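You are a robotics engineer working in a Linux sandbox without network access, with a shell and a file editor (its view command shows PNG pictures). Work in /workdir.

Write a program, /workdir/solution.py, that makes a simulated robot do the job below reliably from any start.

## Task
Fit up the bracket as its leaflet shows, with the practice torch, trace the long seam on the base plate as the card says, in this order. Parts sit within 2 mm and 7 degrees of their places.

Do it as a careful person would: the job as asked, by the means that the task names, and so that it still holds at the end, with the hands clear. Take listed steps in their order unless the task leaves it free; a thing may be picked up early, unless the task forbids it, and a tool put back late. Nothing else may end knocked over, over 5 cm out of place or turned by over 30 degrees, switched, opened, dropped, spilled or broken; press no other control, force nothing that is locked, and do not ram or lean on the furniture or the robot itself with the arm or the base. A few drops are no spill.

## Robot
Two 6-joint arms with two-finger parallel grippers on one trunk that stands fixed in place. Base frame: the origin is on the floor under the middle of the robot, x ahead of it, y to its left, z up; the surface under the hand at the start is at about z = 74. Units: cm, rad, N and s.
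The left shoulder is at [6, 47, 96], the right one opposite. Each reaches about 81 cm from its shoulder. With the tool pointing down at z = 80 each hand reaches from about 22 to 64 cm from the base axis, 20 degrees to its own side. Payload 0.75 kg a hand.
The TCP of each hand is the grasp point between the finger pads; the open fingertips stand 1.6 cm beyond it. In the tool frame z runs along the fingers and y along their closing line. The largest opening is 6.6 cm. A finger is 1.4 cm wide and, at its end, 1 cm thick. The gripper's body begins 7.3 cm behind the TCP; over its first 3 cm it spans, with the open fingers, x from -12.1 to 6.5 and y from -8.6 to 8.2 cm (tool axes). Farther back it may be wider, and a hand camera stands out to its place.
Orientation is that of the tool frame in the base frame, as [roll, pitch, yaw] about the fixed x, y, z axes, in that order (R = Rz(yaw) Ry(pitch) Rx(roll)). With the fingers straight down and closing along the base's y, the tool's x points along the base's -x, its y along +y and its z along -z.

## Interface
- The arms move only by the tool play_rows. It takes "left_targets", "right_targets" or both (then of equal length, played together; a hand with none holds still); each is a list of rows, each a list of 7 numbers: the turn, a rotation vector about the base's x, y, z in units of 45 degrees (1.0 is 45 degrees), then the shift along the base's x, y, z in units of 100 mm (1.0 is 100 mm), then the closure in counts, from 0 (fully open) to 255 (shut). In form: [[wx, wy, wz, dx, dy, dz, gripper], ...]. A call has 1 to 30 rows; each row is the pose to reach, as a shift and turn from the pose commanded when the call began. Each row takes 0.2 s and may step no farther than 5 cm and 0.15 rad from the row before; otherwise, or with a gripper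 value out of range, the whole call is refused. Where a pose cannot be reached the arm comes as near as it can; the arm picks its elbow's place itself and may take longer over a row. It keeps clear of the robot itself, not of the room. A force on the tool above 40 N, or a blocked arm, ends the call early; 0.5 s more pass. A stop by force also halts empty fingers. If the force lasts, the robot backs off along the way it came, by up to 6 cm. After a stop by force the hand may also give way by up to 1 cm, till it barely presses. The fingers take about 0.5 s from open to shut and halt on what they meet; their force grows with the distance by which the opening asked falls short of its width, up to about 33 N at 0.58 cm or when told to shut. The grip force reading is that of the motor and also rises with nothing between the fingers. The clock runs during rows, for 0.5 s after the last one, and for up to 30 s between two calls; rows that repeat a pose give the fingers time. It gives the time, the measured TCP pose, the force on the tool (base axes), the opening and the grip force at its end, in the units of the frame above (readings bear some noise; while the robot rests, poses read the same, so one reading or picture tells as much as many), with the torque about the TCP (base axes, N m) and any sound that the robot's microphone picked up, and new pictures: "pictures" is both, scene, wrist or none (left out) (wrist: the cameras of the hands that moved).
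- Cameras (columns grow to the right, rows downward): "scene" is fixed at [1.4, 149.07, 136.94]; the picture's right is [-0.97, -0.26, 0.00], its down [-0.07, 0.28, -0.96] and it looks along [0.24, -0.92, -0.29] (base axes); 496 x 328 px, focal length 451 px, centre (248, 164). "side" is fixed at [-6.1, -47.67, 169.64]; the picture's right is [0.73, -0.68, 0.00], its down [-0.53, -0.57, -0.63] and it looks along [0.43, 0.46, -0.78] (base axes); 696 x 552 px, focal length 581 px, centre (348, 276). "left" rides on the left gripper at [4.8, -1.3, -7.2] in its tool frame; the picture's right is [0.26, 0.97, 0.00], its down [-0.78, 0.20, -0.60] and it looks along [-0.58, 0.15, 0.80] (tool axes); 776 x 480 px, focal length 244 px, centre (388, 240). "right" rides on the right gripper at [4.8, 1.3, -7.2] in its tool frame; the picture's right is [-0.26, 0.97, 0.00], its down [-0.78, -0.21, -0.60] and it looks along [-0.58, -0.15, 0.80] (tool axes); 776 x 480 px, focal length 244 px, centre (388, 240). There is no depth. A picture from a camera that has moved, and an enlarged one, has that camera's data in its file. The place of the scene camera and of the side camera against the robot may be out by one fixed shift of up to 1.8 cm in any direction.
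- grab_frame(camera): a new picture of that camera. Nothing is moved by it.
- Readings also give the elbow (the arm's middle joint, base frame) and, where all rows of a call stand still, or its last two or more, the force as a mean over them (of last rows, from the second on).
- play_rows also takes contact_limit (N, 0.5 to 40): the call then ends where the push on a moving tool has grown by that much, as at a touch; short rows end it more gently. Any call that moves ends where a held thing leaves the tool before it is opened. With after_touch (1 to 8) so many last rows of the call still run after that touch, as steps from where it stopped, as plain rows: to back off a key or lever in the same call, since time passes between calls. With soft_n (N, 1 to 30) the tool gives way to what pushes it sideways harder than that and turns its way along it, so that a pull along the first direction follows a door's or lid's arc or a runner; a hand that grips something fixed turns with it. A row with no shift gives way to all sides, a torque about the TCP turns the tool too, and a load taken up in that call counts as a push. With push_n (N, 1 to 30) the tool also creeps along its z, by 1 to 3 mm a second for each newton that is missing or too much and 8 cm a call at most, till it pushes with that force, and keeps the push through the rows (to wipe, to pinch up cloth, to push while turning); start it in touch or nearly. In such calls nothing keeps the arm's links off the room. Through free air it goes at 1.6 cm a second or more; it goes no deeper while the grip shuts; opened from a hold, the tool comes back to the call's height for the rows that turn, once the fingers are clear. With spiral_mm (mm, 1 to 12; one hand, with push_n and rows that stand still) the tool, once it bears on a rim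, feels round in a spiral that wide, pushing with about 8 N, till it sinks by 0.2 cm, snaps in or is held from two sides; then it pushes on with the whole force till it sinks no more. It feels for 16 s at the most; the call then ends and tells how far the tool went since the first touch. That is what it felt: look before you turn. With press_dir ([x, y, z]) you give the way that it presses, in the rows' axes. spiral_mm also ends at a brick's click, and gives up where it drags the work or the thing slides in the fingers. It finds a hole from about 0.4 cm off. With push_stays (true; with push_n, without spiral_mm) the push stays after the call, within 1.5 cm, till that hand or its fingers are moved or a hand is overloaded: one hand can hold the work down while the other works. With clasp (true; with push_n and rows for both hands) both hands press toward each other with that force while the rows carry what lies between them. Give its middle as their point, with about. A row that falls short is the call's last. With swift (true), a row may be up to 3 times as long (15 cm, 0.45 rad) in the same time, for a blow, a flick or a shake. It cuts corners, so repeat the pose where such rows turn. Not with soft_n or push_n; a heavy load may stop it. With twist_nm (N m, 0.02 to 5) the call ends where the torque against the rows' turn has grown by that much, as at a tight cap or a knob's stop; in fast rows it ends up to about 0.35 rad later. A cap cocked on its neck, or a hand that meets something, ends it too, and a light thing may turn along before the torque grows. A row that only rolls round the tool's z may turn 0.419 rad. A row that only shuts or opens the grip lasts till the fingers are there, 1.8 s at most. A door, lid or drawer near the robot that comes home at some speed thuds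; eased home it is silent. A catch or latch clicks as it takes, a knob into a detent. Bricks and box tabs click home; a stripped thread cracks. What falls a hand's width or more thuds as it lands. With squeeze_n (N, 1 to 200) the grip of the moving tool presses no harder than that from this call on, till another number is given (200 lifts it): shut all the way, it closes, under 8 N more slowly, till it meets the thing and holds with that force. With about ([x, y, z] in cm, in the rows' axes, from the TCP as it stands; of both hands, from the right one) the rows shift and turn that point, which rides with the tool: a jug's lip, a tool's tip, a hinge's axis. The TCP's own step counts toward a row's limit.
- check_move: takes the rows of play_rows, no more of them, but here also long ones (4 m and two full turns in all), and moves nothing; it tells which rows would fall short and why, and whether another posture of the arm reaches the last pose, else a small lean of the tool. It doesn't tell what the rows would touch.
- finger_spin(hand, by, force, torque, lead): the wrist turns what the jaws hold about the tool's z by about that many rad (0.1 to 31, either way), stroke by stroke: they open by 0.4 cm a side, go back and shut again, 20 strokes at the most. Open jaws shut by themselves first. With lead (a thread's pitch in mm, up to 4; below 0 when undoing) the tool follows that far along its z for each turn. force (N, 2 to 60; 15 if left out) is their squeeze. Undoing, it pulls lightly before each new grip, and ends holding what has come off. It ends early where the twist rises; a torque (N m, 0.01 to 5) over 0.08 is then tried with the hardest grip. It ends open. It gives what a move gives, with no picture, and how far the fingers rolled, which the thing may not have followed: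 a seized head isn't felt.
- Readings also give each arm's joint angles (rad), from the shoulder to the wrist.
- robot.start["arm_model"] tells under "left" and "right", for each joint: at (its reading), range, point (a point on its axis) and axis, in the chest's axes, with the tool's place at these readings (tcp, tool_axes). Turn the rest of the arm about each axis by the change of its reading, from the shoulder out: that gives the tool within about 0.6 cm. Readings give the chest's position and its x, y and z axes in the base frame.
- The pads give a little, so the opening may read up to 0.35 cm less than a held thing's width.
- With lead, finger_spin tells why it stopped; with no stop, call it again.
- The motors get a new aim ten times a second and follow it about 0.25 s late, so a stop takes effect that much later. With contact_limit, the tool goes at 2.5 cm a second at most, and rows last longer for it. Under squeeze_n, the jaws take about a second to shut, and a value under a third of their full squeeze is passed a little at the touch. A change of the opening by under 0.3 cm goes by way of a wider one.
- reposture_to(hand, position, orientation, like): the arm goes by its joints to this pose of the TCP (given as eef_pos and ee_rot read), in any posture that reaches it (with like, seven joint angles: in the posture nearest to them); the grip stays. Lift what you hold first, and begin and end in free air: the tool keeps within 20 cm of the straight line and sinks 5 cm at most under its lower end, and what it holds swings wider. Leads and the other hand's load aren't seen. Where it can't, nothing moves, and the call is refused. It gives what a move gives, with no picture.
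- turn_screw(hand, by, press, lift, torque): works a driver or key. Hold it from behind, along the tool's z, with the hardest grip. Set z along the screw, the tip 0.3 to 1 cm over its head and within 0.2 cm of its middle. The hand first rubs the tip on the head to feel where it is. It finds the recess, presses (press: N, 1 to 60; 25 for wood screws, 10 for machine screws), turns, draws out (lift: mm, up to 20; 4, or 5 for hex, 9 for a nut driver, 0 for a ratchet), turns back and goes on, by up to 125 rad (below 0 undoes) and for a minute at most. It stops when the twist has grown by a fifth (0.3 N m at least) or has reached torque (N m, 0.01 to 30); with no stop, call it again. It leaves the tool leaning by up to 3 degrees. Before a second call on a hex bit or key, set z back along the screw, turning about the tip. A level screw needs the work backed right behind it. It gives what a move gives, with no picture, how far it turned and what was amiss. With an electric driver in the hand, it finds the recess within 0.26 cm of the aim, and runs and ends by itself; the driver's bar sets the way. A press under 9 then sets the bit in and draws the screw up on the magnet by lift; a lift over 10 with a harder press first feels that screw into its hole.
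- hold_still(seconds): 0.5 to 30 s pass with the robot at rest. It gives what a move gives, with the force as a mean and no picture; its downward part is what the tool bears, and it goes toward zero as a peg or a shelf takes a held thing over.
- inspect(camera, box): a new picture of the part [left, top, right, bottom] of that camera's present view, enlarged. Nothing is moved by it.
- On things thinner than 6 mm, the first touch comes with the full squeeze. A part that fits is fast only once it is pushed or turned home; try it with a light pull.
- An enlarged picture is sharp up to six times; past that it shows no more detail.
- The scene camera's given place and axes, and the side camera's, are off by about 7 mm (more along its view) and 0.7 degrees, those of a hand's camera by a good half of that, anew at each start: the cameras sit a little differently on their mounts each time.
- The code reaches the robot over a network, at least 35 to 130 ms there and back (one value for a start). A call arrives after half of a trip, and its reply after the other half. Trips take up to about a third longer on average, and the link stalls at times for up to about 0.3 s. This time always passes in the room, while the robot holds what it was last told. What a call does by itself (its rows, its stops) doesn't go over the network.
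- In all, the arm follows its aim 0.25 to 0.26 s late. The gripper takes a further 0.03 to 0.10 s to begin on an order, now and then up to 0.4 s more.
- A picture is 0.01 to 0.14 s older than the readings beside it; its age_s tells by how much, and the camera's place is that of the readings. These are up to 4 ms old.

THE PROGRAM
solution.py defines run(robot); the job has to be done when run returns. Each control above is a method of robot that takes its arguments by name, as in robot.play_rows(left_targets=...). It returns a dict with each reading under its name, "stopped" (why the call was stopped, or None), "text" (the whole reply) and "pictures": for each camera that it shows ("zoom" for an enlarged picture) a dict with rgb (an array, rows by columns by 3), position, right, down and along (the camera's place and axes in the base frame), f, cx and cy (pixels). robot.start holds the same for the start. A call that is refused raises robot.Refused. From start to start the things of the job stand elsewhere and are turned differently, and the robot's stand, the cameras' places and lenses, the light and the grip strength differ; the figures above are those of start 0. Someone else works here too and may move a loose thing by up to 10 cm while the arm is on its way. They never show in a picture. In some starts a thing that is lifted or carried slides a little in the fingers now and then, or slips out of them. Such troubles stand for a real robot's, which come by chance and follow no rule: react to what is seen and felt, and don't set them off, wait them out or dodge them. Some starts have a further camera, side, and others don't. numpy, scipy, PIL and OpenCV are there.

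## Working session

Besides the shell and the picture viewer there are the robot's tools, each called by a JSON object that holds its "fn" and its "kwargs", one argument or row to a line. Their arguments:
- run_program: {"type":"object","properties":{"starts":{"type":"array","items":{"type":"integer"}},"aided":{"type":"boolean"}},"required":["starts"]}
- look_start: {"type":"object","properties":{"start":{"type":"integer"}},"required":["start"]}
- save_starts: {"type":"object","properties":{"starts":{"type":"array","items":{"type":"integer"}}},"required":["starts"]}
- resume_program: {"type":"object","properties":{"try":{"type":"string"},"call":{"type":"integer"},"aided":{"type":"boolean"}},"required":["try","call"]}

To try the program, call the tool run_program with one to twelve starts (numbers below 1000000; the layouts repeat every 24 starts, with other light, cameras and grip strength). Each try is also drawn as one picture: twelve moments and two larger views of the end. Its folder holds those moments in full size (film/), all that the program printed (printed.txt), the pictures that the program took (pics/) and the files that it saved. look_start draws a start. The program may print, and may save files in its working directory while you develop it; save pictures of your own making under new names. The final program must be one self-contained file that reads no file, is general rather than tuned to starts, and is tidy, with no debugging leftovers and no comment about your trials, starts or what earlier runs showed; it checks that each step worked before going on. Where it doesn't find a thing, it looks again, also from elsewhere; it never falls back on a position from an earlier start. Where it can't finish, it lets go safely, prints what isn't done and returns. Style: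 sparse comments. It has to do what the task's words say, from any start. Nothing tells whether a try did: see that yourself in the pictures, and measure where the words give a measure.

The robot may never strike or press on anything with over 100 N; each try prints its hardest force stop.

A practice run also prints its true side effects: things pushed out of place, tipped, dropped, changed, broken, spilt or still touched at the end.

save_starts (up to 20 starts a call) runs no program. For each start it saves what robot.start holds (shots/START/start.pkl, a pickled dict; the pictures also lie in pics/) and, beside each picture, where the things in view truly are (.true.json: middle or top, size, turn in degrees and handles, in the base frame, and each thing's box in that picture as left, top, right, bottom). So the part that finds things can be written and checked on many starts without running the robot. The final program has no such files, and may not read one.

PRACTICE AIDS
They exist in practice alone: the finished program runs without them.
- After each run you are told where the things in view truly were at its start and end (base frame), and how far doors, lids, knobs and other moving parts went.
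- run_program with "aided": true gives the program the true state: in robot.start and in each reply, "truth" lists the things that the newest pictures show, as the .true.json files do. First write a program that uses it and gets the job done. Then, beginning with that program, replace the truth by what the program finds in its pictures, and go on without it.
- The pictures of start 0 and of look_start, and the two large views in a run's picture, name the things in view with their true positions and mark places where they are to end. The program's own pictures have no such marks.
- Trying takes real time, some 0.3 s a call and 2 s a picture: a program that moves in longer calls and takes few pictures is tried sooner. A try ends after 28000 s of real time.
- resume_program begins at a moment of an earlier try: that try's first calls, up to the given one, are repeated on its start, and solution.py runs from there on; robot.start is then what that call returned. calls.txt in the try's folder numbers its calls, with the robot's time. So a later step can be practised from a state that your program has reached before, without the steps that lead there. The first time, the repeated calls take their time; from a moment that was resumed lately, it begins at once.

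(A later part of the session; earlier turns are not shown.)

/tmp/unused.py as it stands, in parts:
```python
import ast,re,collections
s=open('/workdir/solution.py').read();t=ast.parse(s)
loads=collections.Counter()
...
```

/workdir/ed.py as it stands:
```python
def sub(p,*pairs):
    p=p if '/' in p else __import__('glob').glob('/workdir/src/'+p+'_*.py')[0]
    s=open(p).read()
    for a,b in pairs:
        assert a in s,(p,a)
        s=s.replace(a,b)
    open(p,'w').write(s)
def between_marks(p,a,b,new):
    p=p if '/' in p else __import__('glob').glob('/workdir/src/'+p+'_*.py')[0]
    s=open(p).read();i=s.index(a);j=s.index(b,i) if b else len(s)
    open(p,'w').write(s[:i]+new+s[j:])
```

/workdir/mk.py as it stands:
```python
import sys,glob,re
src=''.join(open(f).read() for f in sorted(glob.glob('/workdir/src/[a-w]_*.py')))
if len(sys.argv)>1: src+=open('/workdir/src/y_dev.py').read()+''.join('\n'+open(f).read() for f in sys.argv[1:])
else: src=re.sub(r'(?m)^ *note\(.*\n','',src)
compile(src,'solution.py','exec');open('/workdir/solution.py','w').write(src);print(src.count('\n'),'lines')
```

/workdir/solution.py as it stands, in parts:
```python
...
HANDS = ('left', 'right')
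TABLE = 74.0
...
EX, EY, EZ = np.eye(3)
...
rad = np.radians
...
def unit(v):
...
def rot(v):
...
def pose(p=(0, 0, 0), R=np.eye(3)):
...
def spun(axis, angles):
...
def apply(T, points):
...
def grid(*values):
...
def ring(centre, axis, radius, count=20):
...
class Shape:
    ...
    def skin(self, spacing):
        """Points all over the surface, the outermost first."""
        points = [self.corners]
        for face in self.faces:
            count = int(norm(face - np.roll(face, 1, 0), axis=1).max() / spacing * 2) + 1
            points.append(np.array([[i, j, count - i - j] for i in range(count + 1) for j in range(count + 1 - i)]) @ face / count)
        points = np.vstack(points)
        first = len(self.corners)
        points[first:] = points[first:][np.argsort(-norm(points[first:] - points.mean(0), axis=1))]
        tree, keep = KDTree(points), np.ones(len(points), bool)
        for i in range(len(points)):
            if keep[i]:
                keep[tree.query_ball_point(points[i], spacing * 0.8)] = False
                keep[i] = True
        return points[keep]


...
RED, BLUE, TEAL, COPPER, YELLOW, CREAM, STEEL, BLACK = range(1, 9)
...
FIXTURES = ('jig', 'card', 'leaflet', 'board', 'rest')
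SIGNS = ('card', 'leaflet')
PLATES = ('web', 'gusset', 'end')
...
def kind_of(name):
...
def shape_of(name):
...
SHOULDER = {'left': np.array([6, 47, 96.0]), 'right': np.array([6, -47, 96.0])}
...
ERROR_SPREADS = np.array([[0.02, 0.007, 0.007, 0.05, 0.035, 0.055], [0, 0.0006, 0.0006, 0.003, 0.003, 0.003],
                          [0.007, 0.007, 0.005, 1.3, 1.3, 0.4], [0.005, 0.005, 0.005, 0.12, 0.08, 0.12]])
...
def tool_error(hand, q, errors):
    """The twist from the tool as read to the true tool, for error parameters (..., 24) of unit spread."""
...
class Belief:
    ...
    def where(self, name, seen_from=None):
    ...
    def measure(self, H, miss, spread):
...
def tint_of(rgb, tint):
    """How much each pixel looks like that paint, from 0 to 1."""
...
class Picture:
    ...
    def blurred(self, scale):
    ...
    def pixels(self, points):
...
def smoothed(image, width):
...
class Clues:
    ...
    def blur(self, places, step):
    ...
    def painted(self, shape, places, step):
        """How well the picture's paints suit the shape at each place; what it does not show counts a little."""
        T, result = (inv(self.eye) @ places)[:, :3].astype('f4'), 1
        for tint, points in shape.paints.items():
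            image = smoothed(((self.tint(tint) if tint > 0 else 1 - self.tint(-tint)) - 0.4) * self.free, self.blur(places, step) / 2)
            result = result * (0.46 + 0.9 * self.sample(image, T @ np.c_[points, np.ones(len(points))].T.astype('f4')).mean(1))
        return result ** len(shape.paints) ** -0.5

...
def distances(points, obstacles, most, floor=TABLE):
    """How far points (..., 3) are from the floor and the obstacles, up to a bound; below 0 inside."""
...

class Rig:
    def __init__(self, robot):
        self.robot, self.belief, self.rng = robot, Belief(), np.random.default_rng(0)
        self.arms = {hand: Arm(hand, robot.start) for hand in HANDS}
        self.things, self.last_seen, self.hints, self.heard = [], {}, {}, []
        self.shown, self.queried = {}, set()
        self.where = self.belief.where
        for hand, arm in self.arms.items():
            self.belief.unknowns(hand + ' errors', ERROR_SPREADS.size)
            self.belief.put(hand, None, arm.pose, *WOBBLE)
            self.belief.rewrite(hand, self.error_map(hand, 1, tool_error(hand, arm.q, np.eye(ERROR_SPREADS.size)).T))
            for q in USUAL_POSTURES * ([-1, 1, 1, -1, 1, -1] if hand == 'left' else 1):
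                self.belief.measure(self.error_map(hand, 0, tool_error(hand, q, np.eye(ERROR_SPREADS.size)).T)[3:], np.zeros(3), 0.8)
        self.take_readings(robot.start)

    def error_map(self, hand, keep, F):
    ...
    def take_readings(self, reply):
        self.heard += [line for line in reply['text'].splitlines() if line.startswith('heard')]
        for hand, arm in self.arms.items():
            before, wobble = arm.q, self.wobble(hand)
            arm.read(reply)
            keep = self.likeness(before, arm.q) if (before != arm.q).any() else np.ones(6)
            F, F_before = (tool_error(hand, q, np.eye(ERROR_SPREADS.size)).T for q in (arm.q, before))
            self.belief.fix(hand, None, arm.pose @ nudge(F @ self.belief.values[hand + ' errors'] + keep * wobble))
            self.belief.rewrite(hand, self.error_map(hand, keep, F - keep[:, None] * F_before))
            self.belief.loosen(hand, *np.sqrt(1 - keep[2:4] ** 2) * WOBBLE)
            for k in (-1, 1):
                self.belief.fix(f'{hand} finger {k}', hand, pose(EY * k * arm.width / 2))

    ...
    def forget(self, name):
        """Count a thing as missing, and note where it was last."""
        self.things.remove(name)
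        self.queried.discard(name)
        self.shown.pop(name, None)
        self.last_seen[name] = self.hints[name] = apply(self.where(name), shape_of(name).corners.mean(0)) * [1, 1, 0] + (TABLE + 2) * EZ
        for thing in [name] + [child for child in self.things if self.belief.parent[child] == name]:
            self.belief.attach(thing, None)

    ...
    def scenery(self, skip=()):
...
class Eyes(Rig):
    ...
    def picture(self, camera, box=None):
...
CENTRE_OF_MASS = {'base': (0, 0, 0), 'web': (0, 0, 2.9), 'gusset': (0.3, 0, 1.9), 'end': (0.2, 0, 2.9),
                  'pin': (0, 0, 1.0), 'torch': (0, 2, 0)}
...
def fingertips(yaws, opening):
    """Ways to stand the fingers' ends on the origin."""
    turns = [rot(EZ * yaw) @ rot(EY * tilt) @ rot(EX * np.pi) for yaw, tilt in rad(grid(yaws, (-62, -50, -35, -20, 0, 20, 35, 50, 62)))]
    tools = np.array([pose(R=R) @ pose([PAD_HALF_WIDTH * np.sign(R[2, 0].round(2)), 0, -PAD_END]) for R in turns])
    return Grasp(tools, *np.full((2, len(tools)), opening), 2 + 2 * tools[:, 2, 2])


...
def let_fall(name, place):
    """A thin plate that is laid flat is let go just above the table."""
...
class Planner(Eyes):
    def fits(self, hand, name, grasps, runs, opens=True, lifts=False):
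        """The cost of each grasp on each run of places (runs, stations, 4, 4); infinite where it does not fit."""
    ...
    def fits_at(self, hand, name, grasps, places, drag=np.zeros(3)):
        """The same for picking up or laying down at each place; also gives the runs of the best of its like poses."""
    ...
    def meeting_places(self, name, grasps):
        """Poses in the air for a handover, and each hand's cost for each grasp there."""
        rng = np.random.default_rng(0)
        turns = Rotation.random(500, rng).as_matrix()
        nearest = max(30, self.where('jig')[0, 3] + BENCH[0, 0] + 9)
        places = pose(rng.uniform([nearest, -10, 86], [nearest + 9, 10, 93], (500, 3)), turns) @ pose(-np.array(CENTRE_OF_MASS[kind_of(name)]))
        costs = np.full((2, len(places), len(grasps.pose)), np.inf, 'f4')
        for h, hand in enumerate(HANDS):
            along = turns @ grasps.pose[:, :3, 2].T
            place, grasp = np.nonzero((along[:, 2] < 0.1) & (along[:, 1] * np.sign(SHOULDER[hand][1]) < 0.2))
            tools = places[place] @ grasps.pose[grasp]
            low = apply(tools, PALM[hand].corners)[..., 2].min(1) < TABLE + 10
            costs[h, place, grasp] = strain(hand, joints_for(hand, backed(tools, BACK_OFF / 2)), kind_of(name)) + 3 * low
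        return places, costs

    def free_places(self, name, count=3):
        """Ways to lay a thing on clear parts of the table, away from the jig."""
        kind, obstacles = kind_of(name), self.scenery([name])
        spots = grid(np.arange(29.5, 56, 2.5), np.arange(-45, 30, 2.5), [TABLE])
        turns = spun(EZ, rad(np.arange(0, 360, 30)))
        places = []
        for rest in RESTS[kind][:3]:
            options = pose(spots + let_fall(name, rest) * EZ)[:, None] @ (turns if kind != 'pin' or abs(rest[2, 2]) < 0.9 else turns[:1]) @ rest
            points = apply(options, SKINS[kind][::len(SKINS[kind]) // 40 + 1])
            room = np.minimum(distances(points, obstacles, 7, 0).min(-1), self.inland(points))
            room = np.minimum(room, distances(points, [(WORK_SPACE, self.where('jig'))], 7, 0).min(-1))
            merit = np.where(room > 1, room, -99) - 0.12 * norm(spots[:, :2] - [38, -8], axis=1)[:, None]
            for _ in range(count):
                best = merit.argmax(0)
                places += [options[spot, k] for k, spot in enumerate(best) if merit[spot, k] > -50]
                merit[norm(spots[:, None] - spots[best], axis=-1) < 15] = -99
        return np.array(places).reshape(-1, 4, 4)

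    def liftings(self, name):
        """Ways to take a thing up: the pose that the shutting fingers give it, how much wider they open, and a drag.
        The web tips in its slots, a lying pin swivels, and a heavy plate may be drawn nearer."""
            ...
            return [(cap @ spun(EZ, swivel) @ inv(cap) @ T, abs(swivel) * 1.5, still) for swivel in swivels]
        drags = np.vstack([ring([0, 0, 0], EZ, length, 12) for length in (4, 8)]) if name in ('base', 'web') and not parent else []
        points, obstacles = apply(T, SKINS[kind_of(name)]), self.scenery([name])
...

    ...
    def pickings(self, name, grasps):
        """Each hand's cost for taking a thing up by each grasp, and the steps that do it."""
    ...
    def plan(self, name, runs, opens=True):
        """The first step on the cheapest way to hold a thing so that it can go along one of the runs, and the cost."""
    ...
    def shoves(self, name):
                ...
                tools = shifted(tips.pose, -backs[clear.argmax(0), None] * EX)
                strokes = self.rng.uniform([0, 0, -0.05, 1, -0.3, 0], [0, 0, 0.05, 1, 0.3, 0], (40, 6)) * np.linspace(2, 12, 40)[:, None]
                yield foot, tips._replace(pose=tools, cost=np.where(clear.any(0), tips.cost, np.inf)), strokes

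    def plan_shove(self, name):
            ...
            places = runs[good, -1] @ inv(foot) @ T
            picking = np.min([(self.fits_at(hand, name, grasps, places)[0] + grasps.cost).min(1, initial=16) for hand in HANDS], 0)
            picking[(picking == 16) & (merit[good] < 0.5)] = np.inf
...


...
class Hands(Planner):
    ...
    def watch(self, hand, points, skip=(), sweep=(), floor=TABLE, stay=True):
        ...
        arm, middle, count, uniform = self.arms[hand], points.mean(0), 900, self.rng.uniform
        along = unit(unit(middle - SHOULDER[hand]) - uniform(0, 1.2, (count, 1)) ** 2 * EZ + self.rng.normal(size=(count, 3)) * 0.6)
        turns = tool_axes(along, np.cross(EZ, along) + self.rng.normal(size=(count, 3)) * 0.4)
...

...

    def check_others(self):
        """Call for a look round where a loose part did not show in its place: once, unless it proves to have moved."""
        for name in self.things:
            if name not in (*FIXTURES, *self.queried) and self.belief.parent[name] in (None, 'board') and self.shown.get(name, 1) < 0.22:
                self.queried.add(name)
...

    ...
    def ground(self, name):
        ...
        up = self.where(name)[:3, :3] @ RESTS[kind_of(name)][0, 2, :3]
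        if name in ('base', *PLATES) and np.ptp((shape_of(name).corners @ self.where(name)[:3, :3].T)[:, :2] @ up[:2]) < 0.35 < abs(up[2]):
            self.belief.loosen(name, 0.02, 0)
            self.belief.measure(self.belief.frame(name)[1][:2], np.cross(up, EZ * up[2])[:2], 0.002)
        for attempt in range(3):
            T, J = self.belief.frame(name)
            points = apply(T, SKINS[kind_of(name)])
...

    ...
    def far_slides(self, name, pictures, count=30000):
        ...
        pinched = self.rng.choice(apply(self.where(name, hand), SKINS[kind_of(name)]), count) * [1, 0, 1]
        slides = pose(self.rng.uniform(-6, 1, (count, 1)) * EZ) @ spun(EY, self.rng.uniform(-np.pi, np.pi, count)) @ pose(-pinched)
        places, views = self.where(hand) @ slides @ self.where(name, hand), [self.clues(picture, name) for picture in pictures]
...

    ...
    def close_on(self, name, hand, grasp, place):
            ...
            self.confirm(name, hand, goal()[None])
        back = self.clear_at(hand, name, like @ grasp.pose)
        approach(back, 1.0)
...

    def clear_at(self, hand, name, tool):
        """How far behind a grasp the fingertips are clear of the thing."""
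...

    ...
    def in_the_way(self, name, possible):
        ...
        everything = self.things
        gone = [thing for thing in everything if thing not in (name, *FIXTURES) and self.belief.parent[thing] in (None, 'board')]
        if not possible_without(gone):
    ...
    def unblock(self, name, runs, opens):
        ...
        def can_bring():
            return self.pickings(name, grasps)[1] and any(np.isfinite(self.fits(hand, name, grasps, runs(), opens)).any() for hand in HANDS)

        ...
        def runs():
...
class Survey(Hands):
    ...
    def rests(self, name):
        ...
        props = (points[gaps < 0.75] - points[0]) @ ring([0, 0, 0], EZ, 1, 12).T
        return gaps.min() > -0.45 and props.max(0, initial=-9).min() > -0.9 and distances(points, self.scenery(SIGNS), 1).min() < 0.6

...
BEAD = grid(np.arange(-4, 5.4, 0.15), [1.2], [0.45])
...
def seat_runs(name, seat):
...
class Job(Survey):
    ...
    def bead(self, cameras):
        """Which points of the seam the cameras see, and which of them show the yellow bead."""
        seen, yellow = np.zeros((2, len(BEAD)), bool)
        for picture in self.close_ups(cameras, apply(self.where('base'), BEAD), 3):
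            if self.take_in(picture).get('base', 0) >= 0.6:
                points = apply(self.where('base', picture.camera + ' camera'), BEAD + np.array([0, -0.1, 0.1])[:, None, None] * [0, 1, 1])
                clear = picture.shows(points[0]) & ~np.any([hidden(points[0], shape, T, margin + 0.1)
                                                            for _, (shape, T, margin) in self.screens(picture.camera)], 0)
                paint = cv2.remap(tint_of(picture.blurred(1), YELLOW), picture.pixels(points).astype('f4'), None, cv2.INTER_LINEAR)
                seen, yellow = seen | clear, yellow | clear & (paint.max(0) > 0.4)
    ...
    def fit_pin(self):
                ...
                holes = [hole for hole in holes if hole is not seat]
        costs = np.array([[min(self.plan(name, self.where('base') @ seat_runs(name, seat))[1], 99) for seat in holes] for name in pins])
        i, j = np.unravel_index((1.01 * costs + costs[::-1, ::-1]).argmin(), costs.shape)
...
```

```bash
cd /workdir; cat > /tmp/e1.py <<'P'
import sys;sys.path.insert(0,'/workdir')
from ed import *
sub('a',("            points.append(np.array([[i, j, count - i - j] for i in range(count + 1) for j in range(count + 1 - i)]) @ face / count)",
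"            weights = np.array([[i, j, count - i - j] for i in range(count + 1) for j in range(count + 1 - i)])\n            points.append(weights @ face / count)"))
sub('e',("            image = smoothed(((self.tint(tint) if tint > 0 else 1 - self.tint(-tint)) - 0.4) * self.free, self.blur(places, step) / 2)",
"            likeness = self.tint(tint) if tint > 0 else 1 - self.tint(-tint)\n            image = smoothed((likeness - 0.4) * self.free, self.blur(places, step) / 2)"))
sub('g',("                self.belief.measure(self.error_map(hand, 0, tool_error(hand, q, np.eye(ERROR_SPREADS.size)).T)[3:], np.zeros(3), 0.8)",
"                self.belief.measure(self.error_map(hand, 0, error_slopes(hand, q))[3:], np.zeros(3), 0.8)"),
("tool_error(hand, arm.q, np.eye(ERROR_SPREADS.size)).T))","error_slopes(hand, arm.q)))"),
("F, F_before = (tool_error(hand, q, np.eye(ERROR_SPREADS.size)).T for q in (arm.q, before))","F, F_before = error_slopes(hand, arm.q), error_slopes(hand, before)"),
("class Rig:","def error_slopes(hand, q):\n    return tool_error(hand, q, np.eye(ERROR_SPREADS.size)).T\n\n\nclass Rig:"),
("        self.last_seen[name] = self.hints[name] = apply(self.where(name), shape_of(name).corners.mean(0)) * [1, 1, 0] + (TABLE + 2) * EZ",
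"        middle = apply(self.where(name), shape_of(name).corners.mean(0))\n        self.last_seen[name] = self.hints[name] = np.r_[middle[:2], TABLE + 2]"),
("and note where it was last","and remember where it was last"))
sub('j',("    turns = [rot(EZ * yaw) @ rot(EY * tilt) @ rot(EX * np.pi) for yaw, tilt in rad(grid(yaws, (-62, -50, -35, -20, 0, 20, 35, 50, 62)))]",
"    tilts = (-62, -50, -35, -20, 0, 20, 35, 50, 62)\n    turns = [rot(EZ * yaw) @ rot(EY * tilt) @ rot(EX * np.pi) for yaw, tilt in rad(grid(yaws, tilts))]"))
sub('k',("        places = pose(rng.uniform([nearest, -10, 86], [nearest + 9, 10, 93], (500, 3)), turns) @ pose(-np.array(CENTRE_OF_MASS[kind_of(name)]))",
"        spots = rng.uniform([nearest, -10, 86], [nearest + 9, 10, 93], (500, 3))\n        places = pose(spots, turns) @ pose(-np.array(CENTRE_OF_MASS[kind_of(name)]))"),
("            options = pose(spots + let_fall(name, rest) * EZ)[:, None] @ (turns if kind != 'pin' or abs(rest[2, 2]) < 0.9 else turns[:1]) @ rest",
"            headings = turns[:1] if kind == 'pin' and abs(rest[2, 2]) > 0.9 else turns\n            options = pose(spots + let_fall(name, rest) * EZ)[:, None] @ headings @ rest"),
("        drags = np.vstack([ring([0, 0, 0], EZ, length, 12) for length in (4, 8)]) if name in ('base', 'web') and not parent else []",
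"        heavy = name in ('base', 'web') and not parent\n        drags = np.vstack([ring([0, 0, 0], EZ, length, 12) for length in (4, 8)]) if heavy else []"),
("                strokes = self.rng.uniform([0, 0, -0.05, 1, -0.3, 0], [0, 0, 0.05, 1, 0.3, 0], (40, 6)) * np.linspace(2, 12, 40)[:, None]",
"                lengths = np.linspace(2, 12, 40)[:, None]\n                strokes = self.rng.uniform([0, 0, -0.05, 1, -0.3, 0], [0, 0, 0.05, 1, 0.3, 0], (40, 6)) * lengths"),
("            picking = np.min([(self.fits_at(hand, name, grasps, places)[0] + grasps.cost).min(1, initial=16) for hand in HANDS], 0)",
"            picking = np.hstack([self.fits_at(hand, name, grasps, places)[0] + grasps.cost for hand in HANDS]).min(1, initial=16)"))
sub('m',("        along = unit(unit(middle - SHOULDER[hand]) - uniform(0, 1.2, (count, 1)) ** 2 * EZ + self.rng.normal(size=(count, 3)) * 0.6)",
"        along = unit(middle - SHOULDER[hand]) - uniform(0, 1.2, (count, 1)) ** 2 * EZ\n        along = unit(along + self.rng.normal(size=(count, 3)) * 0.6)"),
("""        for name in self.things:
            if name not in (*FIXTURES, *self.queried) and self.belief.parent[name] in (None, 'board') and self.shown.get(name, 1) < 0.22:""",
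"""        for name in self.loose_things():
            if self.shown.get(name, 1) < 0.22 and name not in self.queried:"""),
("    def check_others(self):","""    def loose_things(self):
        return [name for name in self.things if name not in FIXTURES and self.belief.parent[name] in (None, 'board')]

    def check_others(self):"""),
("        gone = [thing for thing in everything if thing not in (name, *FIXTURES) and self.belief.parent[thing] in (None, 'board')]",
"        gone = [thing for thing in self.loose_things() if thing != name]"),
("        if name in ('base', *PLATES) and np.ptp((shape_of(name).corners @ self.where(name)[:3, :3].T)[:, :2] @ up[:2]) < 0.35 < abs(up[2]):",
"        rise = np.ptp(apply(self.where(name), shape_of(name).corners)[:, :2] @ up[:2])\n        if name in ('base', *PLATES) and rise < 0.35 < abs(up[2]):"),
("        slides = pose(self.rng.uniform(-6, 1, (count, 1)) * EZ) @ spun(EY, self.rng.uniform(-np.pi, np.pi, count)) @ pose(-pinched)",
"        depths, turns = self.rng.uniform(-6, 1, (count, 1)), self.rng.uniform(-np.pi, np.pi, count)\n        slides = pose(depths * EZ) @ spun(EY, turns) @ pose(-pinched)"),
("            return self.pickings(name, grasps)[1] and any(np.isfinite(self.fits(hand, name, grasps, runs(), opens)).any() for hand in HANDS)",
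"            finishes = (np.isfinite(self.fits(hand, name, grasps, runs(), opens)).any() for hand in HANDS)\n            return self.pickings(name, grasps)[1] and any(finishes)"),
("def clear_at(self, hand, name, tool)","def clear_at(self, name, tool)"),("self.clear_at(hand, name,","self.clear_at(name,"))
sub('n',("        return gaps.min() > -0.45 and props.max(0, initial=-9).min() > -0.9 and distances(points, self.scenery(SIGNS), 1).min() < 0.6",
"        borne = props.max(0, initial=-9).min() > -0.9 and distances(points, self.scenery(SIGNS), 1).min() < 0.6\n        return borne and gaps.min() > -0.45"))
sub('p',("                points = apply(self.where('base', picture.camera + ' camera'), BEAD + np.array([0, -0.1, 0.1])[:, None, None] * [0, 1, 1])",
"                points = apply(self.where('base', picture.camera + ' camera'), lines)"),
("        seen, yellow = np.zeros((2, len(BEAD)), bool)\n","        seen, yellow = np.zeros((2, len(BEAD)), bool)\n        lines = BEAD + np.array([0, -0.1, 0.1])[:, None, None] * (EY + EZ)\n"),
("                paint = cv2.remap(tint_of(picture.blurred(1), YELLOW), picture.pixels(points).astype('f4'), None, cv2.INTER_LINEAR)",
"                paint = tint_of(picture.blurred(1), YELLOW)\n                paint = cv2.remap(paint, picture.pixels(points).astype('f4'), None, cv2.INTER_LINEAR)"),
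("        costs = np.array([[min(self.plan(name, self.where('base') @ seat_runs(name, seat))[1], 99) for seat in holes] for name in pins])",
"        costs = np.array([[self.plan(name, self.where('base') @ seat_runs(name, seat))[1] for seat in holes]\n                          for name in pins]).clip(max=99)"),
("        for attempt in range(3):\n            for standoff","        for _ in range(3):\n            for standoff"))
P
python3 /tmp/e1.py; python3 mk.py; python3 /tmp/unused.py; grep -n "likeness = self.tint" -B8 -A6 solution.py; cp solution.py /tmp/final_a.py; cp -r src /tmp/src_042
```

```text
2542 lines
long []
["        print('Stopped:', trouble)", "        print('Not done:', ', '.join(job.undone()))"]
782-        at = points[:, :2] * (np.float32(self.picture.f) / points[:, 2:].clip(1)) + self.picture.centre.astype('f4')[:, None]
783-        return np.concatenate([cv2.remap(image, *np.ascontiguousarray(part.swapaxes(0, 1)), cv2.INTER_LINEAR)
784-                               for part in np.array_split(at, len(at) // 30000 + 1)])
785-
786-    def painted(self, shape, places, step):
787-        """How well the picture's paints suit the shape at each place; what it does not show counts a little."""
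788-        T, result = (inv(self.eye) @ places)[:, :3].astype('f4'), 1
789-        for tint, points in shape.paints.items():
790:            likeness = self.tint(tint) if tint > 0 else 1 - self.tint(-tint)
791-            image = smoothed((likeness - 0.4) * self.free, self.blur(places, step) / 2)
792-            result = result * (0.46 + 0.9 * self.sample(image, T @ np.c_[points, np.ones(len(points))].T.astype('f4')).mean(1))
793-        return result ** len(shape.paints) ** -0.5
794-
795-    def edged(self, shape, places, step, rng):
796-        """The same for its edges."""
```

{"fn": "run_program", "kwargs": {
  "starts": [135,136,137,138,139,140,141,142,143,144,145,146]
}}

```text
start 135: the program ran to its end; ended at 1020 s after 470 calls; force stops 0; side effects: none; picture: runs/042_start135/film.png
truly, at the start (base frame, cm): base plate middle [34.0, -2.7, 74.3], turned 54.0 degrees; web plate middle [55.6, 20.5, 77.9], turned -90.0 degrees; small gusset middle [45.1, 23.7, 77.5], turned 0.0 degrees; end plate middle [45.6, 17.3, 78.2], turned 0.0 degrees; red lock pin middle [63.6, 20.1, 76.2], turned -114.0 degrees; red lock pin middle [56.5, 6.4, 75.2], turned 114.0 degrees; practice torch middle [45.3, -36.7, 75.5], turned 169.0 degrees; cream parts board middle [43.6, 20.5, 75.7], turned -90.0 degrees
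truly, at the end (base frame, cm): base plate middle [51.6, -9.0, 77.1], turned -90.0 degrees; web plate middle [53.2, -8.6, 80.1], turned -90.0 degrees; small gusset middle [51.1, -3.2, 79.7], turned 0.0 degrees; end plate middle [51.7, -16.1, 80.4], turned 0.0 degrees; red lock pin middle [51.6, 0.7, 77.6], turned -121.0 degrees; red lock pin middle [51.6, -18.7, 77.6], turned -155.0 degrees; practice torch middle [36.9, -9.4, 75.5], turned 0.0 degrees; teal mailer left inner wall middle [38.6, -58.4, 74.1], turned to -0.0 degrees (shut 90.0, open 0.0); cream parts board middle [43.6, 20.5, 75.7], turned -90.0 degrees; teal mailer left wall top middle [38.6, -61.5, 74.1], turned to -0.0 degrees (shut 90.0, open 0.0); teal mailer left outer wall middle [38.6, -64.7, 74.1], turned to -0.0 degrees (shut 90.0, open 0.0); teal mailer left front ear middle [30.7, -65.7, 74.1], turned to -0.0 degrees (shut 90.0, open 0.0); torch run card middle [67.6, -30.2, 87.3], turned -113.0 degrees
truly, parts that move: teal mailer left inner wall turns from 90 (shut) to 0 (open) degrees: -0 at the start, -0 to -0 on the way, -0 at the end; teal mailer left wall top turns from 90 (shut) to 0 (open) degrees: -0 at the start, -0 to -0 on the way, -0 at the end; teal mailer left outer wall turns from 90 (shut) to 0 (open) degrees: -0 at the start, -0 to -0 on the way, -0 at the end; teal mailer left front ear turns from 90 (shut) to 0 (open) degrees: -0 at the start, -0 to -0 on the way, -0 at the end; teal mailer left back ear turns from 90 (shut) to 0 (open) degrees: 0 at the start, 0 to 0 on the way, 0 at the end; teal mailer left lid wing turns from 90 (shut) to 0 (open) degrees: 0 at the start, 0 to 0 on the way, 0 at the end

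start 136: the program ran to its end; ended at 964 s after 489 calls; force stops 0; side effects: none; picture: runs/042_start136/film.png
truly, at the start (base frame, cm): base plate middle [39.6, 6.6, 76.7], turned -88.0 degrees; web plate middle [61.1, 7.5, 77.9], turned -88.0 degrees; small gusset middle [50.5, 10.2, 77.5], turned 2.0 degrees; end plate middle [51.2, 3.9, 78.2], turned 2.0 degrees; red lock pin middle [42.2, -8.5, 76.2], turned -79.0 degrees; red lock pin middle [30.1, 1.0, 76.2], turned -142.0 degrees; practice torch middle [54.8, -30.6, 75.6], turned -122.0 degrees; cream parts board middle [49.1, 7.0, 75.7], turned -88.0 degrees
truly, at the end (base frame, cm): base plate middle [56.6, -23.9, 77.1], turned -90.0 degrees; web plate middle [58.2, -23.5, 80.1], turned -90.0 degrees; small gusset middle [56.0, -18.1, 79.7], turned 0.0 degrees; end plate middle [56.7, -31.0, 80.4], turned 0.0 degrees; red lock pin middle [56.6, -33.7, 77.6], turned -29.0 degrees; red lock pin middle [56.6, -14.3, 77.7], turned 154.0 degrees; practice torch middle [37.0, -24.0, 75.5], turned -1.0 degrees
truly, parts that move: teal mailer left inner wall turns from 90 (shut) to 0 (open) degrees: -0 at the start, -0 to -0 on the way, -0 at the end; teal mailer left wall top turns from 90 (shut) to 0 (open) degrees: -0 at the start, -0 to -0 on the way, -0 at the end; teal mailer left outer wall turns from 90 (shut) to 0 (open) degrees: -0 at the start, -0 to -0 on the way, -0 at the end; teal mailer left back ear turns from 90 (shut) to 0 (open) degrees: 0 at the start, 0 to 0 on the way, 0 at the end; teal mailer left front ear turns from 90 (shut) to 0 (open) degrees: -0 at the start, -0 to -0 on the way, -0 at the end

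start 137: the program ran to its end; ended at 1065 s after 523 calls; force stops 0; side effects: none; picture: runs/042_start137/film.png
truly, at the start (base frame, cm): base plate middle [29.1, 15.5, 76.7], turned -90.0 degrees; web plate middle [50.6, 15.5, 77.9], turned -90.0 degrees; small gusset middle [40.1, 18.7, 77.5], turned 0.0 degrees; end plate middle [40.6, 12.3, 78.2], turned 0.0 degrees; red lock pin middle [51.9, 1.6, 75.3], turned 163.0 degrees; red lock pin middle [36.9, 29.4, 76.2], turned -9.0 degrees; practice torch middle [44.0, -27.4, 75.5], turned -113.0 degrees; cream parts board middle [38.6, 15.5, 75.7], turned -90.0 degrees; leaflet middle [65.3, 6.7, 87.3], turned -93.0 degrees; torch run card middle [67.8, -40.5, 87.3], turned -85.0 degrees
truly, at the end (base frame, cm): base plate middle [46.7, -13.9, 77.1], turned -90.0 degrees; web plate middle [48.3, -13.6, 80.1], turned -90.0 degrees; small gusset middle [46.1, -8.1, 79.7], turned 0.0 degrees; end plate middle [46.7, -21.0, 80.4], turned -1.0 degrees; red lock pin middle [46.6, -4.3, 77.6], turned 24.0 degrees; red lock pin middle [46.6, -23.7, 77.6], turned 124.0 degrees; practice torch middle [32.1, -10.0, 75.5], turned -30.0 degrees; cream parts board middle [38.1, 15.9, 75.7], turned -91.0 degrees; teal mailer left inner wall middle [33.6, -63.4, 74.1], turned to -0.0 degrees (shut 90.0, open 0.0); torch run card middle [67.8, -40.5, 87.3], turned -85.0 degrees
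truly, parts that move: teal mailer left inner wall turns from 90 (shut) to 0 (open) degrees: -0 at the start, -0 to -0 on the way, -0 at the end; teal mailer left wall top turns from 90 (shut) to 0 (open) degrees: -0 at the start, -0 to -0 on the way, -0 at the end; teal mailer left outer wall turns from 90 (shut) to 0 (open) degrees: -0 at the start, -0 to -0 on the way, -0 at the end; teal mailer left front ear turns from 90 (shut) to 0 (open) degrees: -0 at the start, -0 to -0 on the way, -0 at the end; teal mailer left back ear turns from 90 (shut) to 0 (open) degrees: 0 at the start, 0 to 0 on the way, 0 at the end; teal mailer left lid wing turns from 90 (shut) to 0 (open) degrees: 0 at the start, 0 to 0 on the way, 0 at the end

start 138: the program ran to its end; ended at 3371 s after 1832 calls; force stops 0; side effects: none; picture: runs/042_start138/film.png
truly, at the start (base frame, cm): base plate middle [45.6, 35.0, 76.7], turned -94.0 degrees; web plate middle [67.0, 33.5, 77.9], turned -94.0 degrees; small gusset middle [56.8, 37.4, 77.5], turned -4.0 degrees; end plate middle [56.9, 31.0, 78.2], turned -4.0 degrees; red lock pin middle [63.5, 30.7, 77.4], turned -93.0 degrees; red lock pin middle [42.8, 17.3, 76.2], turned -46.0 degrees; practice torch middle [37.8, -5.5, 75.5], turned -34.0 degrees; cream parts board middle [55.1, 34.3, 75.7], turned -94.0 degrees
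truly, at the end (base frame, cm): base plate middle [56.6, 6.1, 77.1], turned -90.0 degrees; web plate middle [58.2, 6.5, 80.1], turned -90.0 degrees; small gusset middle [56.0, 11.8, 79.7], turned 1.0 degrees; end plate middle [56.6, -1.1, 80.4], turned 0.0 degrees; red lock pin middle [56.6, 15.7, 77.6], turned -94.0 degrees; red lock pin middle [56.6, -3.7, 77.7], turned -104.0 degrees; practice torch middle [37.8, -5.5, 75.5], turned -34.0 degrees; teal mailer left inner wall middle [43.6, -43.4, 74.1], turned to -0.0 degrees (shut 90.0, open 0.0); teal mailer left front ear middle [35.7, -50.8, 74.1], turned to -0.0 degrees (shut 90.0, open 0.0); teal mailer left wall top middle [43.6, -46.5, 74.1], turned to -0.0 degrees (shut 90.0, open 0.0); teal mailer left outer wall middle [43.6, -49.7, 74.1], turned to -0.0 degrees (shut 90.0, open 0.0); teal mailer left back ear middle [51.5, -50.8, 74.1], turned to 0.0 degrees (shut 90.0, open 0.0); cream parts board middle [55.1, 34.3, 75.7], turned -94.0 degrees; teal mailer front wall middle [35.6, -62.0, 74.1], turned to 0.0 degrees (shut 90.0, open 0.0); teal mailer middle [43.6, -62.0, 74.1], turned -90.0 degrees
truly, parts that move: teal mailer left inner wall turns from 90 (shut) to 0 (open) degrees: -0 at the start, -0 to -0 on the way, -0 at the end; teal mailer left wall top turns from 90 (shut) to 0 (open) degrees: -0 at the start, -0 to -0 on the way, -0 at the end; teal mailer left outer wall turns from 90 (shut) to 0 (open) degrees: -0 at the start, -0 to -0 on the way, -0 at the end; teal mailer left back ear turns from 90 (shut) to 0 (open) degrees: 0 at the start, 0 to 0 on the way, 0 at the end; teal mailer left front ear turns from 90 (shut) to 0 (open) degrees: -0 at the start, -0 to -0 on the way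, -0 at the end; teal mailer left lid wing turns from 90 (shut) to 0 (open) degrees: 0 at the start, 0 to 0 on the way, 0 at the end; teal mailer front wall turns from 90 (shut) to 0 (open) degrees: 0 at the start, 0 to 0 on the way, 0 at the end
Not done: seam

start 139: the program ran to its end; ended at 1283 s after 663 calls; force stops 0; side effects: none; picture: runs/042_start139/film.png
truly, at the start (base frame, cm): base plate middle [39.4, -16.7, 74.9], turned -176.0 degrees; web plate middle [60.0, 15.0, 77.9], turned -84.0 degrees; small gusset middle [49.3, 17.1, 77.5], turned 6.0 degrees; end plate middle [50.4, 10.8, 78.2], turned 6.0 degrees; red lock pin middle [65.7, 14.9, 74.9], turned -83.0 degrees; red lock pin middle [30.9, -23.9, 76.2], turned 176.0 degrees; practice torch middle [32.3, -49.7, 75.5], turned 143.0 degrees; teal mailer left inner wall middle [38.6, -63.4, 74.1], turned to -0.0 degrees (shut 90.0, open 0.0); teal mailer left wall top middle [38.6, -66.5, 74.1], turned to -0.0 degrees (shut 90.0, open 0.0); torch run card middle [74.8, -41.7, 87.3], turned -84.0 degrees; teal mailer left outer wall middle [38.6, -69.7, 74.1], turned to -0.0 degrees (shut 90.0, open 0.0); teal mailer left back ear middle [46.5, -70.8, 74.1], turned to 0.0 degrees (shut 90.0, open 0.0); teal mailer left front ear middle [30.7, -70.8, 74.1], turned to -0.0 degrees (shut 90.0, open 0.0)
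truly, at the end (base frame, cm): base plate middle [51.7, -13.9, 77.1], turned -90.0 degrees; web plate middle [53.3, -13.5, 80.1], turned -90.0 degrees; small gusset middle [51.1, -8.1, 79.7], turned 0.0 degrees; end plate middle [51.7, -21.0, 80.4], turned 0.0 degrees; red lock pin middle [51.6, -4.3, 77.6], turned 37.0 degrees; red lock pin middle [51.6, -23.7, 77.6], turned -165.0 degrees; practice torch middle [30.3, 9.7, 75.5], turned 0.0 degrees; teal mailer left inner wall middle [38.6, -63.4, 74.1], turned to -0.0 degrees (shut 90.0, open 0.0)
truly, parts that move: teal mailer left inner wall turns from 90 (shut) to 0 (open) degrees: -0 at the start, -0 to -0 on the way, -0 at the end; teal mailer left wall top turns from 90 (shut) to 0 (open) degrees: -0 at the start, -0 to -0 on the way, -0 at the end; teal mailer left outer wall turns from 90 (shut) to 0 (open) degrees: -0 at the start, -0 to -0 on the way, -0 at the end; teal mailer left back ear turns from 90 (shut) to 0 (open) degrees: 0 at the start, 0 to 0 on the way, 0 at the end; teal mailer left front ear turns from 90 (shut) to 0 (open) degrees: -0 at the start, -0 to -0 on the way, -0 at the end; teal mailer left lid wing turns from 90 (shut) to 0 (open) degrees: 0 at the start, 0 to 0 on the way, 0 at the end; teal mailer front wall turns from 90 (shut) to 0 (open) degrees: 0 at the start, 0 to 0 on the way, 0 at the end

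start 140: the program ran to its end; ended at 1276 s after 626 calls; force stops 0; side effects: none; picture: runs/042_start140/film.png
truly, at the start (base frame, cm): base plate middle [37.1, 6.5, 76.7], turned -96.0 degrees; web plate middle [58.5, 4.3, 77.9], turned -96.0 degrees; small gusset middle [48.5, 8.6, 77.5], turned -6.0 degrees; end plate middle [48.2, 2.1, 78.2], turned -6.0 degrees; red lock pin middle [60.5, -5.7, 76.1], turned 84.0 degrees; red lock pin middle [66.5, 5.0, 76.2], turned 161.0 degrees; practice torch middle [52.3, -31.7, 78.0], turned 109.0 degrees; cream parts board middle [46.6, 5.5, 75.7], turned -96.0 degrees
truly, at the end (base frame, cm): base plate middle [56.6, -23.9, 77.1], turned -90.0 degrees; web plate middle [58.3, -23.6, 80.1], turned 90.0 degrees; small gusset middle [56.1, -18.1, 79.7], turned 0.0 degrees; end plate middle [56.7, -31.0, 80.4], turned 0.0 degrees; red lock pin middle [56.6, -33.7, 77.6], turned 140.0 degrees; red lock pin middle [56.6, -14.3, 77.6], turned -137.0 degrees; practice torch middle [36.3, -38.6, 75.5], turned 129.0 degrees
truly, parts that move: teal mailer left inner wall turns from 90 (shut) to 0 (open) degrees: -0 at the start, -0 to -0 on the way, -0 at the end; teal mailer left wall top turns from 90 (shut) to 0 (open) degrees: -0 at the start, -0 to -0 on the way, -0 at the end

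start 141: the program ran to its end; ended at 1000 s after 502 calls; force stops 0; side effects: none; picture: runs/042_start141/film.png
truly, at the start (base frame, cm): base plate middle [35.6, 8.8, 76.7], turned -88.0 degrees; web plate middle [57.1, 9.6, 77.9], turned -88.0 degrees; small gusset middle [46.5, 12.4, 77.5], turned 2.0 degrees; end plate middle [47.2, 6.0, 78.2], turned 2.0 degrees; red lock pin middle [38.6, -9.7, 76.2], turned 163.0 degrees; red lock pin middle [41.6, 1.9, 77.4], turned 18.0 degrees; practice torch middle [53.4, -18.1, 76.7], turned 63.0 degrees; cream parts board middle [45.1, 9.2, 75.7], turned -88.0 degrees
truly, at the end (base frame, cm): base plate middle [46.7, -18.9, 77.1], turned -90.0 degrees; web plate middle [48.3, -18.5, 80.1], turned -90.0 degrees; small gusset middle [46.1, -13.1, 79.7], turned 0.0 degrees; end plate middle [46.7, -26.0, 80.4], turned 0.0 degrees; red lock pin middle [46.6, -9.3, 77.6], turned -86.0 degrees; red lock pin middle [46.6, -28.7, 77.7], turned -83.0 degrees; practice torch middle [30.5, -20.4, 75.5], turned -129.0 degrees
truly, parts that move: teal mailer left inner wall turns from 90 (shut) to 0 (open) degrees: -0 at the start, -0 to -0 on the way, -0 at the end

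start 142: the program ran to its end; ended at 906 s after 458 calls; force stops 0; side effects: none; picture: runs/042_start142/film.png
truly, at the start (base frame, cm): base plate middle [32.3, 12.1, 76.7], turned -96.0 degrees; web plate middle [53.6, 9.8, 77.9], turned -96.0 degrees; small gusset middle [43.6, 14.1, 77.5], turned -6.0 degrees; end plate middle [43.3, 7.7, 78.2], turned -6.0 degrees; red lock pin middle [47.9, 3.8, 77.4], turned 18.0 degrees; red lock pin middle [62.3, 17.7, 76.2], turned -176.0 degrees; practice torch middle [36.4, -21.9, 75.5], turned 152.0 degrees; torch run card middle [70.7, -40.8, 87.3], turned -90.0 degrees
truly, at the end (base frame, cm): base plate middle [51.6, -18.9, 77.1], turned -90.0 degrees; web plate middle [53.3, -18.5, 80.1], turned -90.0 degrees; small gusset middle [51.1, -13.1, 79.7], turned 0.0 degrees; end plate middle [51.6, -26.1, 80.4], turned 0.0 degrees; red lock pin middle [51.6, -28.7, 77.7], turned -104.0 degrees; red lock pin middle [51.6, -9.3, 77.6], turned -170.0 degrees; practice torch middle [36.5, -22.0, 75.5], turned 152.0 degrees
truly, parts that move: teal mailer left inner wall turns from 90 (shut) to 0 (open) degrees: -0 at the start, -0 to -0 on the way, -0 at the end; teal mailer left wall top turns from 90 (shut) to 0 (open) degrees: -0 at the start, -0 to -0 on the way, -0 at the end

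start 143: the program ran to its end; ended at 1179 s after 599 calls; force stops 0; side effects: none; picture: runs/042_start143/film.png
truly, at the start (base frame, cm): base plate middle [32.0, 12.9, 76.7], turned -95.0 degrees; web plate middle [53.5, 11.0, 77.9], turned -95.0 degrees; small gusset middle [43.3, 15.1, 77.5], turned -5.0 degrees; end plate middle [43.2, 8.7, 78.2], turned -5.0 degrees; red lock pin middle [60.1, 4.6, 76.2], turned -180.0 degrees; red lock pin middle [39.5, 26.2, 76.2], turned -38.0 degrees; practice torch middle [38.7, -46.4, 75.5], turned -15.0 degrees; torch run card middle [72.6, -46.6, 87.3], turned -89.0 degrees
truly, at the end (base frame, cm): base plate middle [51.6, -18.9, 77.1], turned -90.0 degrees; web plate middle [53.2, -18.5, 80.1], turned -90.0 degrees; small gusset middle [51.1, -13.1, 79.7], turned 0.0 degrees; end plate middle [51.6, -26.0, 80.4], turned 0.0 degrees; red lock pin middle [51.6, -9.3, 77.6], turned -142.0 degrees; red lock pin middle [51.6, -28.7, 77.6], turned -88.0 degrees; practice torch middle [38.6, -46.4, 75.5], turned -16.0 degrees
truly, parts that move: teal mailer left inner wall turns from 90 (shut) to 0 (open) degrees: -0 at the start, -0 to -0 on the way, -0 at the end; teal mailer left wall top turns from 90 (shut) to 0 (open) degrees: -0 at the start, -0 to -0 on the way, -0 at the end; teal mailer left outer wall turns from 90 (shut) to 0 (open) degrees: -0 at the start, -0 to -0 on the way, -0 at the end; teal mailer left back ear turns from 90 (shut) to 0 (open) degrees: 0 at the start, 0 to 0 on the way, 0 at the end; teal mailer left lid wing turns from 90 (shut) to 0 (open) degrees: 0 at the start, 0 to 0 on the way, 0 at the end; teal mailer back wall turns from 90 (shut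) to 0 (open) degrees: -0 at the start, -0 to -0 on the way, -0 at the end; teal mailer lid turns from 90 (shut) to 0 (open) degrees: -0 at the start, -0 to -0 on the way, -0 at the end

start 144: the program ran to its end; ended at 1075 s after 544 calls; force stops 0; side effects: none; picture: runs/042_start144/film.png
truly, at the start (base frame, cm): base plate middle [39.8, -9.4, 74.9], turned -60.0 degrees; web plate middle [53.7, 16.4, 77.9], turned -88.0 degrees; small gusset middle [43.1, 19.2, 77.5], turned 2.0 degrees; end plate middle [43.8, 12.8, 78.2], turned 2.0 degrees; red lock pin middle [27.9, 25.5, 77.4], turned 150.0 degrees; red lock pin middle [62.2, 21.7, 76.2], turned 34.0 degrees; practice torch middle [46.5, -37.8, 76.4], turned -48.0 degrees; torch run card middle [69.4, -32.9, 87.3], turned -98.0 degrees
truly, at the end (base frame, cm): base plate middle [51.6, -13.9, 77.1], turned -90.0 degrees; web plate middle [53.2, -13.5, 80.1], turned -90.0 degrees; small gusset middle [51.0, -8.1, 79.7], turned 0.0 degrees; end plate middle [51.6, -21.1, 80.4], turned -1.0 degrees; red lock pin middle [51.6, -4.3, 77.6], turned 22.0 degrees; red lock pin middle [51.6, -23.7, 77.6], turned -32.0 degrees; practice torch middle [46.3, -44.5, 76.0], turned -90.0 degrees; teal mailer left inner wall middle [38.6, -63.4, 74.1], turned to -0.0 degrees (shut 90.0, open 0.0); cream parts board middle [41.7, 15.9, 75.7], turned -88.0 degrees
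truly, parts that move: teal mailer left inner wall turns from 90 (shut) to 0 (open) degrees: -0 at the start, -0 to -0 on the way, -0 at the end; teal mailer left wall top turns from 90 (shut) to 0 (open) degrees: -0 at the start, -0 to -0 on the way, -0 at the end; teal mailer left back ear turns from 90 (shut) to 0 (open) degrees: 0 at the start, 0 to 0 on the way, 0 at the end; teal mailer left outer wall turns from 90 (shut) to 0 (open) degrees: -0 at the start, -0 to -0 on the way, -0 at the end; teal mailer left lid wing turns from 90 (shut) to 0 (open) degrees: 0 at the start, 0 to 0 on the way, 0 at the end; teal mailer left front ear turns from 90 (shut) to 0 (open) degrees: -0 at the start, -0 to -0 on the way, -0 at the end; teal mailer back wall turns from 90 (shut) to 0 (open) degrees: -0 at the start, -0 to -0 on the way, -0 at the end; teal mailer tuck flap turns from 90 (shut) to 0 (open) degrees: -0 at the start, -0 to -0 on the way, -0 at the end

start 145: the program ran to its end; ended at 1107 s after 564 calls; force stops 0; side effects: none; picture: runs/042_start145/film.png
truly, at the start (base frame, cm): base plate middle [42.2, 4.5, 76.7], turned -86.0 degrees; web plate middle [63.7, 5.9, 77.9], turned -86.0 degrees; small gusset middle [53.0, 8.4, 77.5], turned 4.0 degrees; end plate middle [53.9, 2.1, 78.2], turned 4.0 degrees; red lock pin middle [46.8, -12.1, 76.2], turned -128.0 degrees; red lock pin middle [43.6, -35.6, 76.2], turned 137.0 degrees; practice torch middle [41.6, -27.1, 75.5], turned -81.0 degrees; torch run card middle [71.0, -44.2, 87.3], turned -106.0 degrees
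truly, at the end (base frame, cm): base plate middle [56.7, -23.9, 77.1], turned -90.0 degrees; web plate middle [58.3, -23.5, 80.1], turned -90.0 degrees; small gusset middle [56.1, -18.1, 79.7], turned 0.0 degrees; end plate middle [56.7, -31.0, 80.4], turned 0.0 degrees; red lock pin middle [56.6, -33.7, 77.6], turned 168.0 degrees; red lock pin middle [56.6, -14.3, 77.6], turned -111.0 degrees; practice torch middle [35.1, -10.5, 75.5], turned 180.0 degrees
truly, parts that move: teal mailer left inner wall turns from 90 (shut) to 0 (open) degrees: -0 at the start, -0 to -0 on the way, -0 at the end; teal mailer left wall top turns from 90 (shut) to 0 (open) degrees: -0 at the start, -0 to -0 on the way, -0 at the end; teal mailer left outer wall turns from 90 (shut) to 0 (open) degrees: -0 at the start, -0 to -0 on the way, -0 at the end

start 146: the program ran to its end; ended at 1059 s after 511 calls; force stops 0; side effects: none; picture: runs/042_start146/film.png
truly, at the start (base frame, cm): base plate middle [33.0, 23.1, 76.7], turned -90.0 degrees; web plate middle [54.5, 23.1, 77.9], turned -90.0 degrees; small gusset middle [44.0, 26.3, 77.5], turned 0.0 degrees; end plate middle [44.5, 19.9, 78.2], turned 0.0 degrees; red lock pin middle [49.3, 7.0, 74.9], turned 0.0 degrees; red lock pin middle [58.7, -10.6, 76.2], turned 36.0 degrees; practice torch middle [40.4, -11.6, 76.1], turned 72.0 degrees; cream parts board middle [42.5, 23.1, 75.7], turned -90.0 degrees
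truly, at the end (base frame, cm): base plate middle [51.6, -9.0, 77.1], turned -90.0 degrees; web plate middle [53.2, -8.6, 80.1], turned -90.0 degrees; small gusset middle [51.1, -3.2, 79.7], turned 1.0 degrees; end plate middle [51.7, -16.1, 80.4], turned 0.0 degrees; red lock pin middle [51.6, -18.7, 77.6], turned 57.0 degrees; red lock pin middle [51.6, 0.7, 77.6], turned 101.0 degrees; practice torch middle [35.8, -10.1, 75.5], turned 0.0 degrees; cream parts board middle [42.5, 23.1, 75.7], turned -90.0 degrees; teal mailer left inner wall middle [38.6, -58.4, 74.1], turned to -0.0 degrees (shut 90.0, open 0.0); teal mailer left wall top middle [38.6, -61.5, 74.1], turned to -0.0 degrees (shut 90.0, open 0.0); teal mailer left outer wall middle [38.6, -64.7, 74.1], turned to -0.0 degrees (shut 90.0, open 0.0); teal mailer left front ear middle [30.7, -65.8, 74.1], turned to -0.0 degrees (shut 90.0, open 0.0)
truly, parts that move: teal mailer left inner wall turns from 90 (shut) to 0 (open) degrees: -0 at the start, -0 to -0 on the way, -0 at the end; teal mailer left wall top turns from 90 (shut) to 0 (open) degrees: -0 at the start, -0 to -0 on the way, -0 at the end; teal mailer left outer wall turns from 90 (shut) to 0 (open) degrees: -0 at the start, -0 to -0 on the way, -0 at the end; teal mailer left front ear turns from 90 (shut) to 0 (open) degrees: -0 at the start, -0 to -0 on the way, -0 at the end; teal mailer left back ear turns from 90 (shut) to 0 (open) degrees: 0 at the start, 0 to 0 on the way, 0 at the end; teal mailer left lid wing turns from 90 (shut) to 0 (open) degrees: 0 at the start, 0 to 0 on the way, 0 at the end
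```

```bash
cd /workdir/runs/042_start138; ls | head; ls pics | wc -l; cat printed.txt; awk 'NR>380 && NR<392' calls.txt | cut -c1-200; ls pics | tail -6; grep -n "WEB =" -A2 /workdir/src/b_models.py
```

```text
calls.txt
film
film.png
pics
printed.txt
solution.py
2478
Not done: seam
381 786.5 s inspect
382 797.4 s play_rows
383 800.9 s play_rows
384 804.2 s play_rows
385 804.3 s inspect
386 804.5 s inspect
387 811.7 s play_rows
388 813.2 s play_rows
389 814.5 s play_rows
390 815.6 s play_rows
391 817.0 s play_rows
997_zoom.json
997_zoom.png
998_zoom.json
998_zoom.png
999_zoom.json
999_zoom.png
118:WEB = [(-7.2, 0), (7.2, 0), (7.2, 6), (-7.2, 6)]
119-SHAPES = {
120-    'jig': jig_shape(), 'board': board_shape(), 'base': base_shape(), 'pin': pin_shape(), 'torch': torch_shape(),
```

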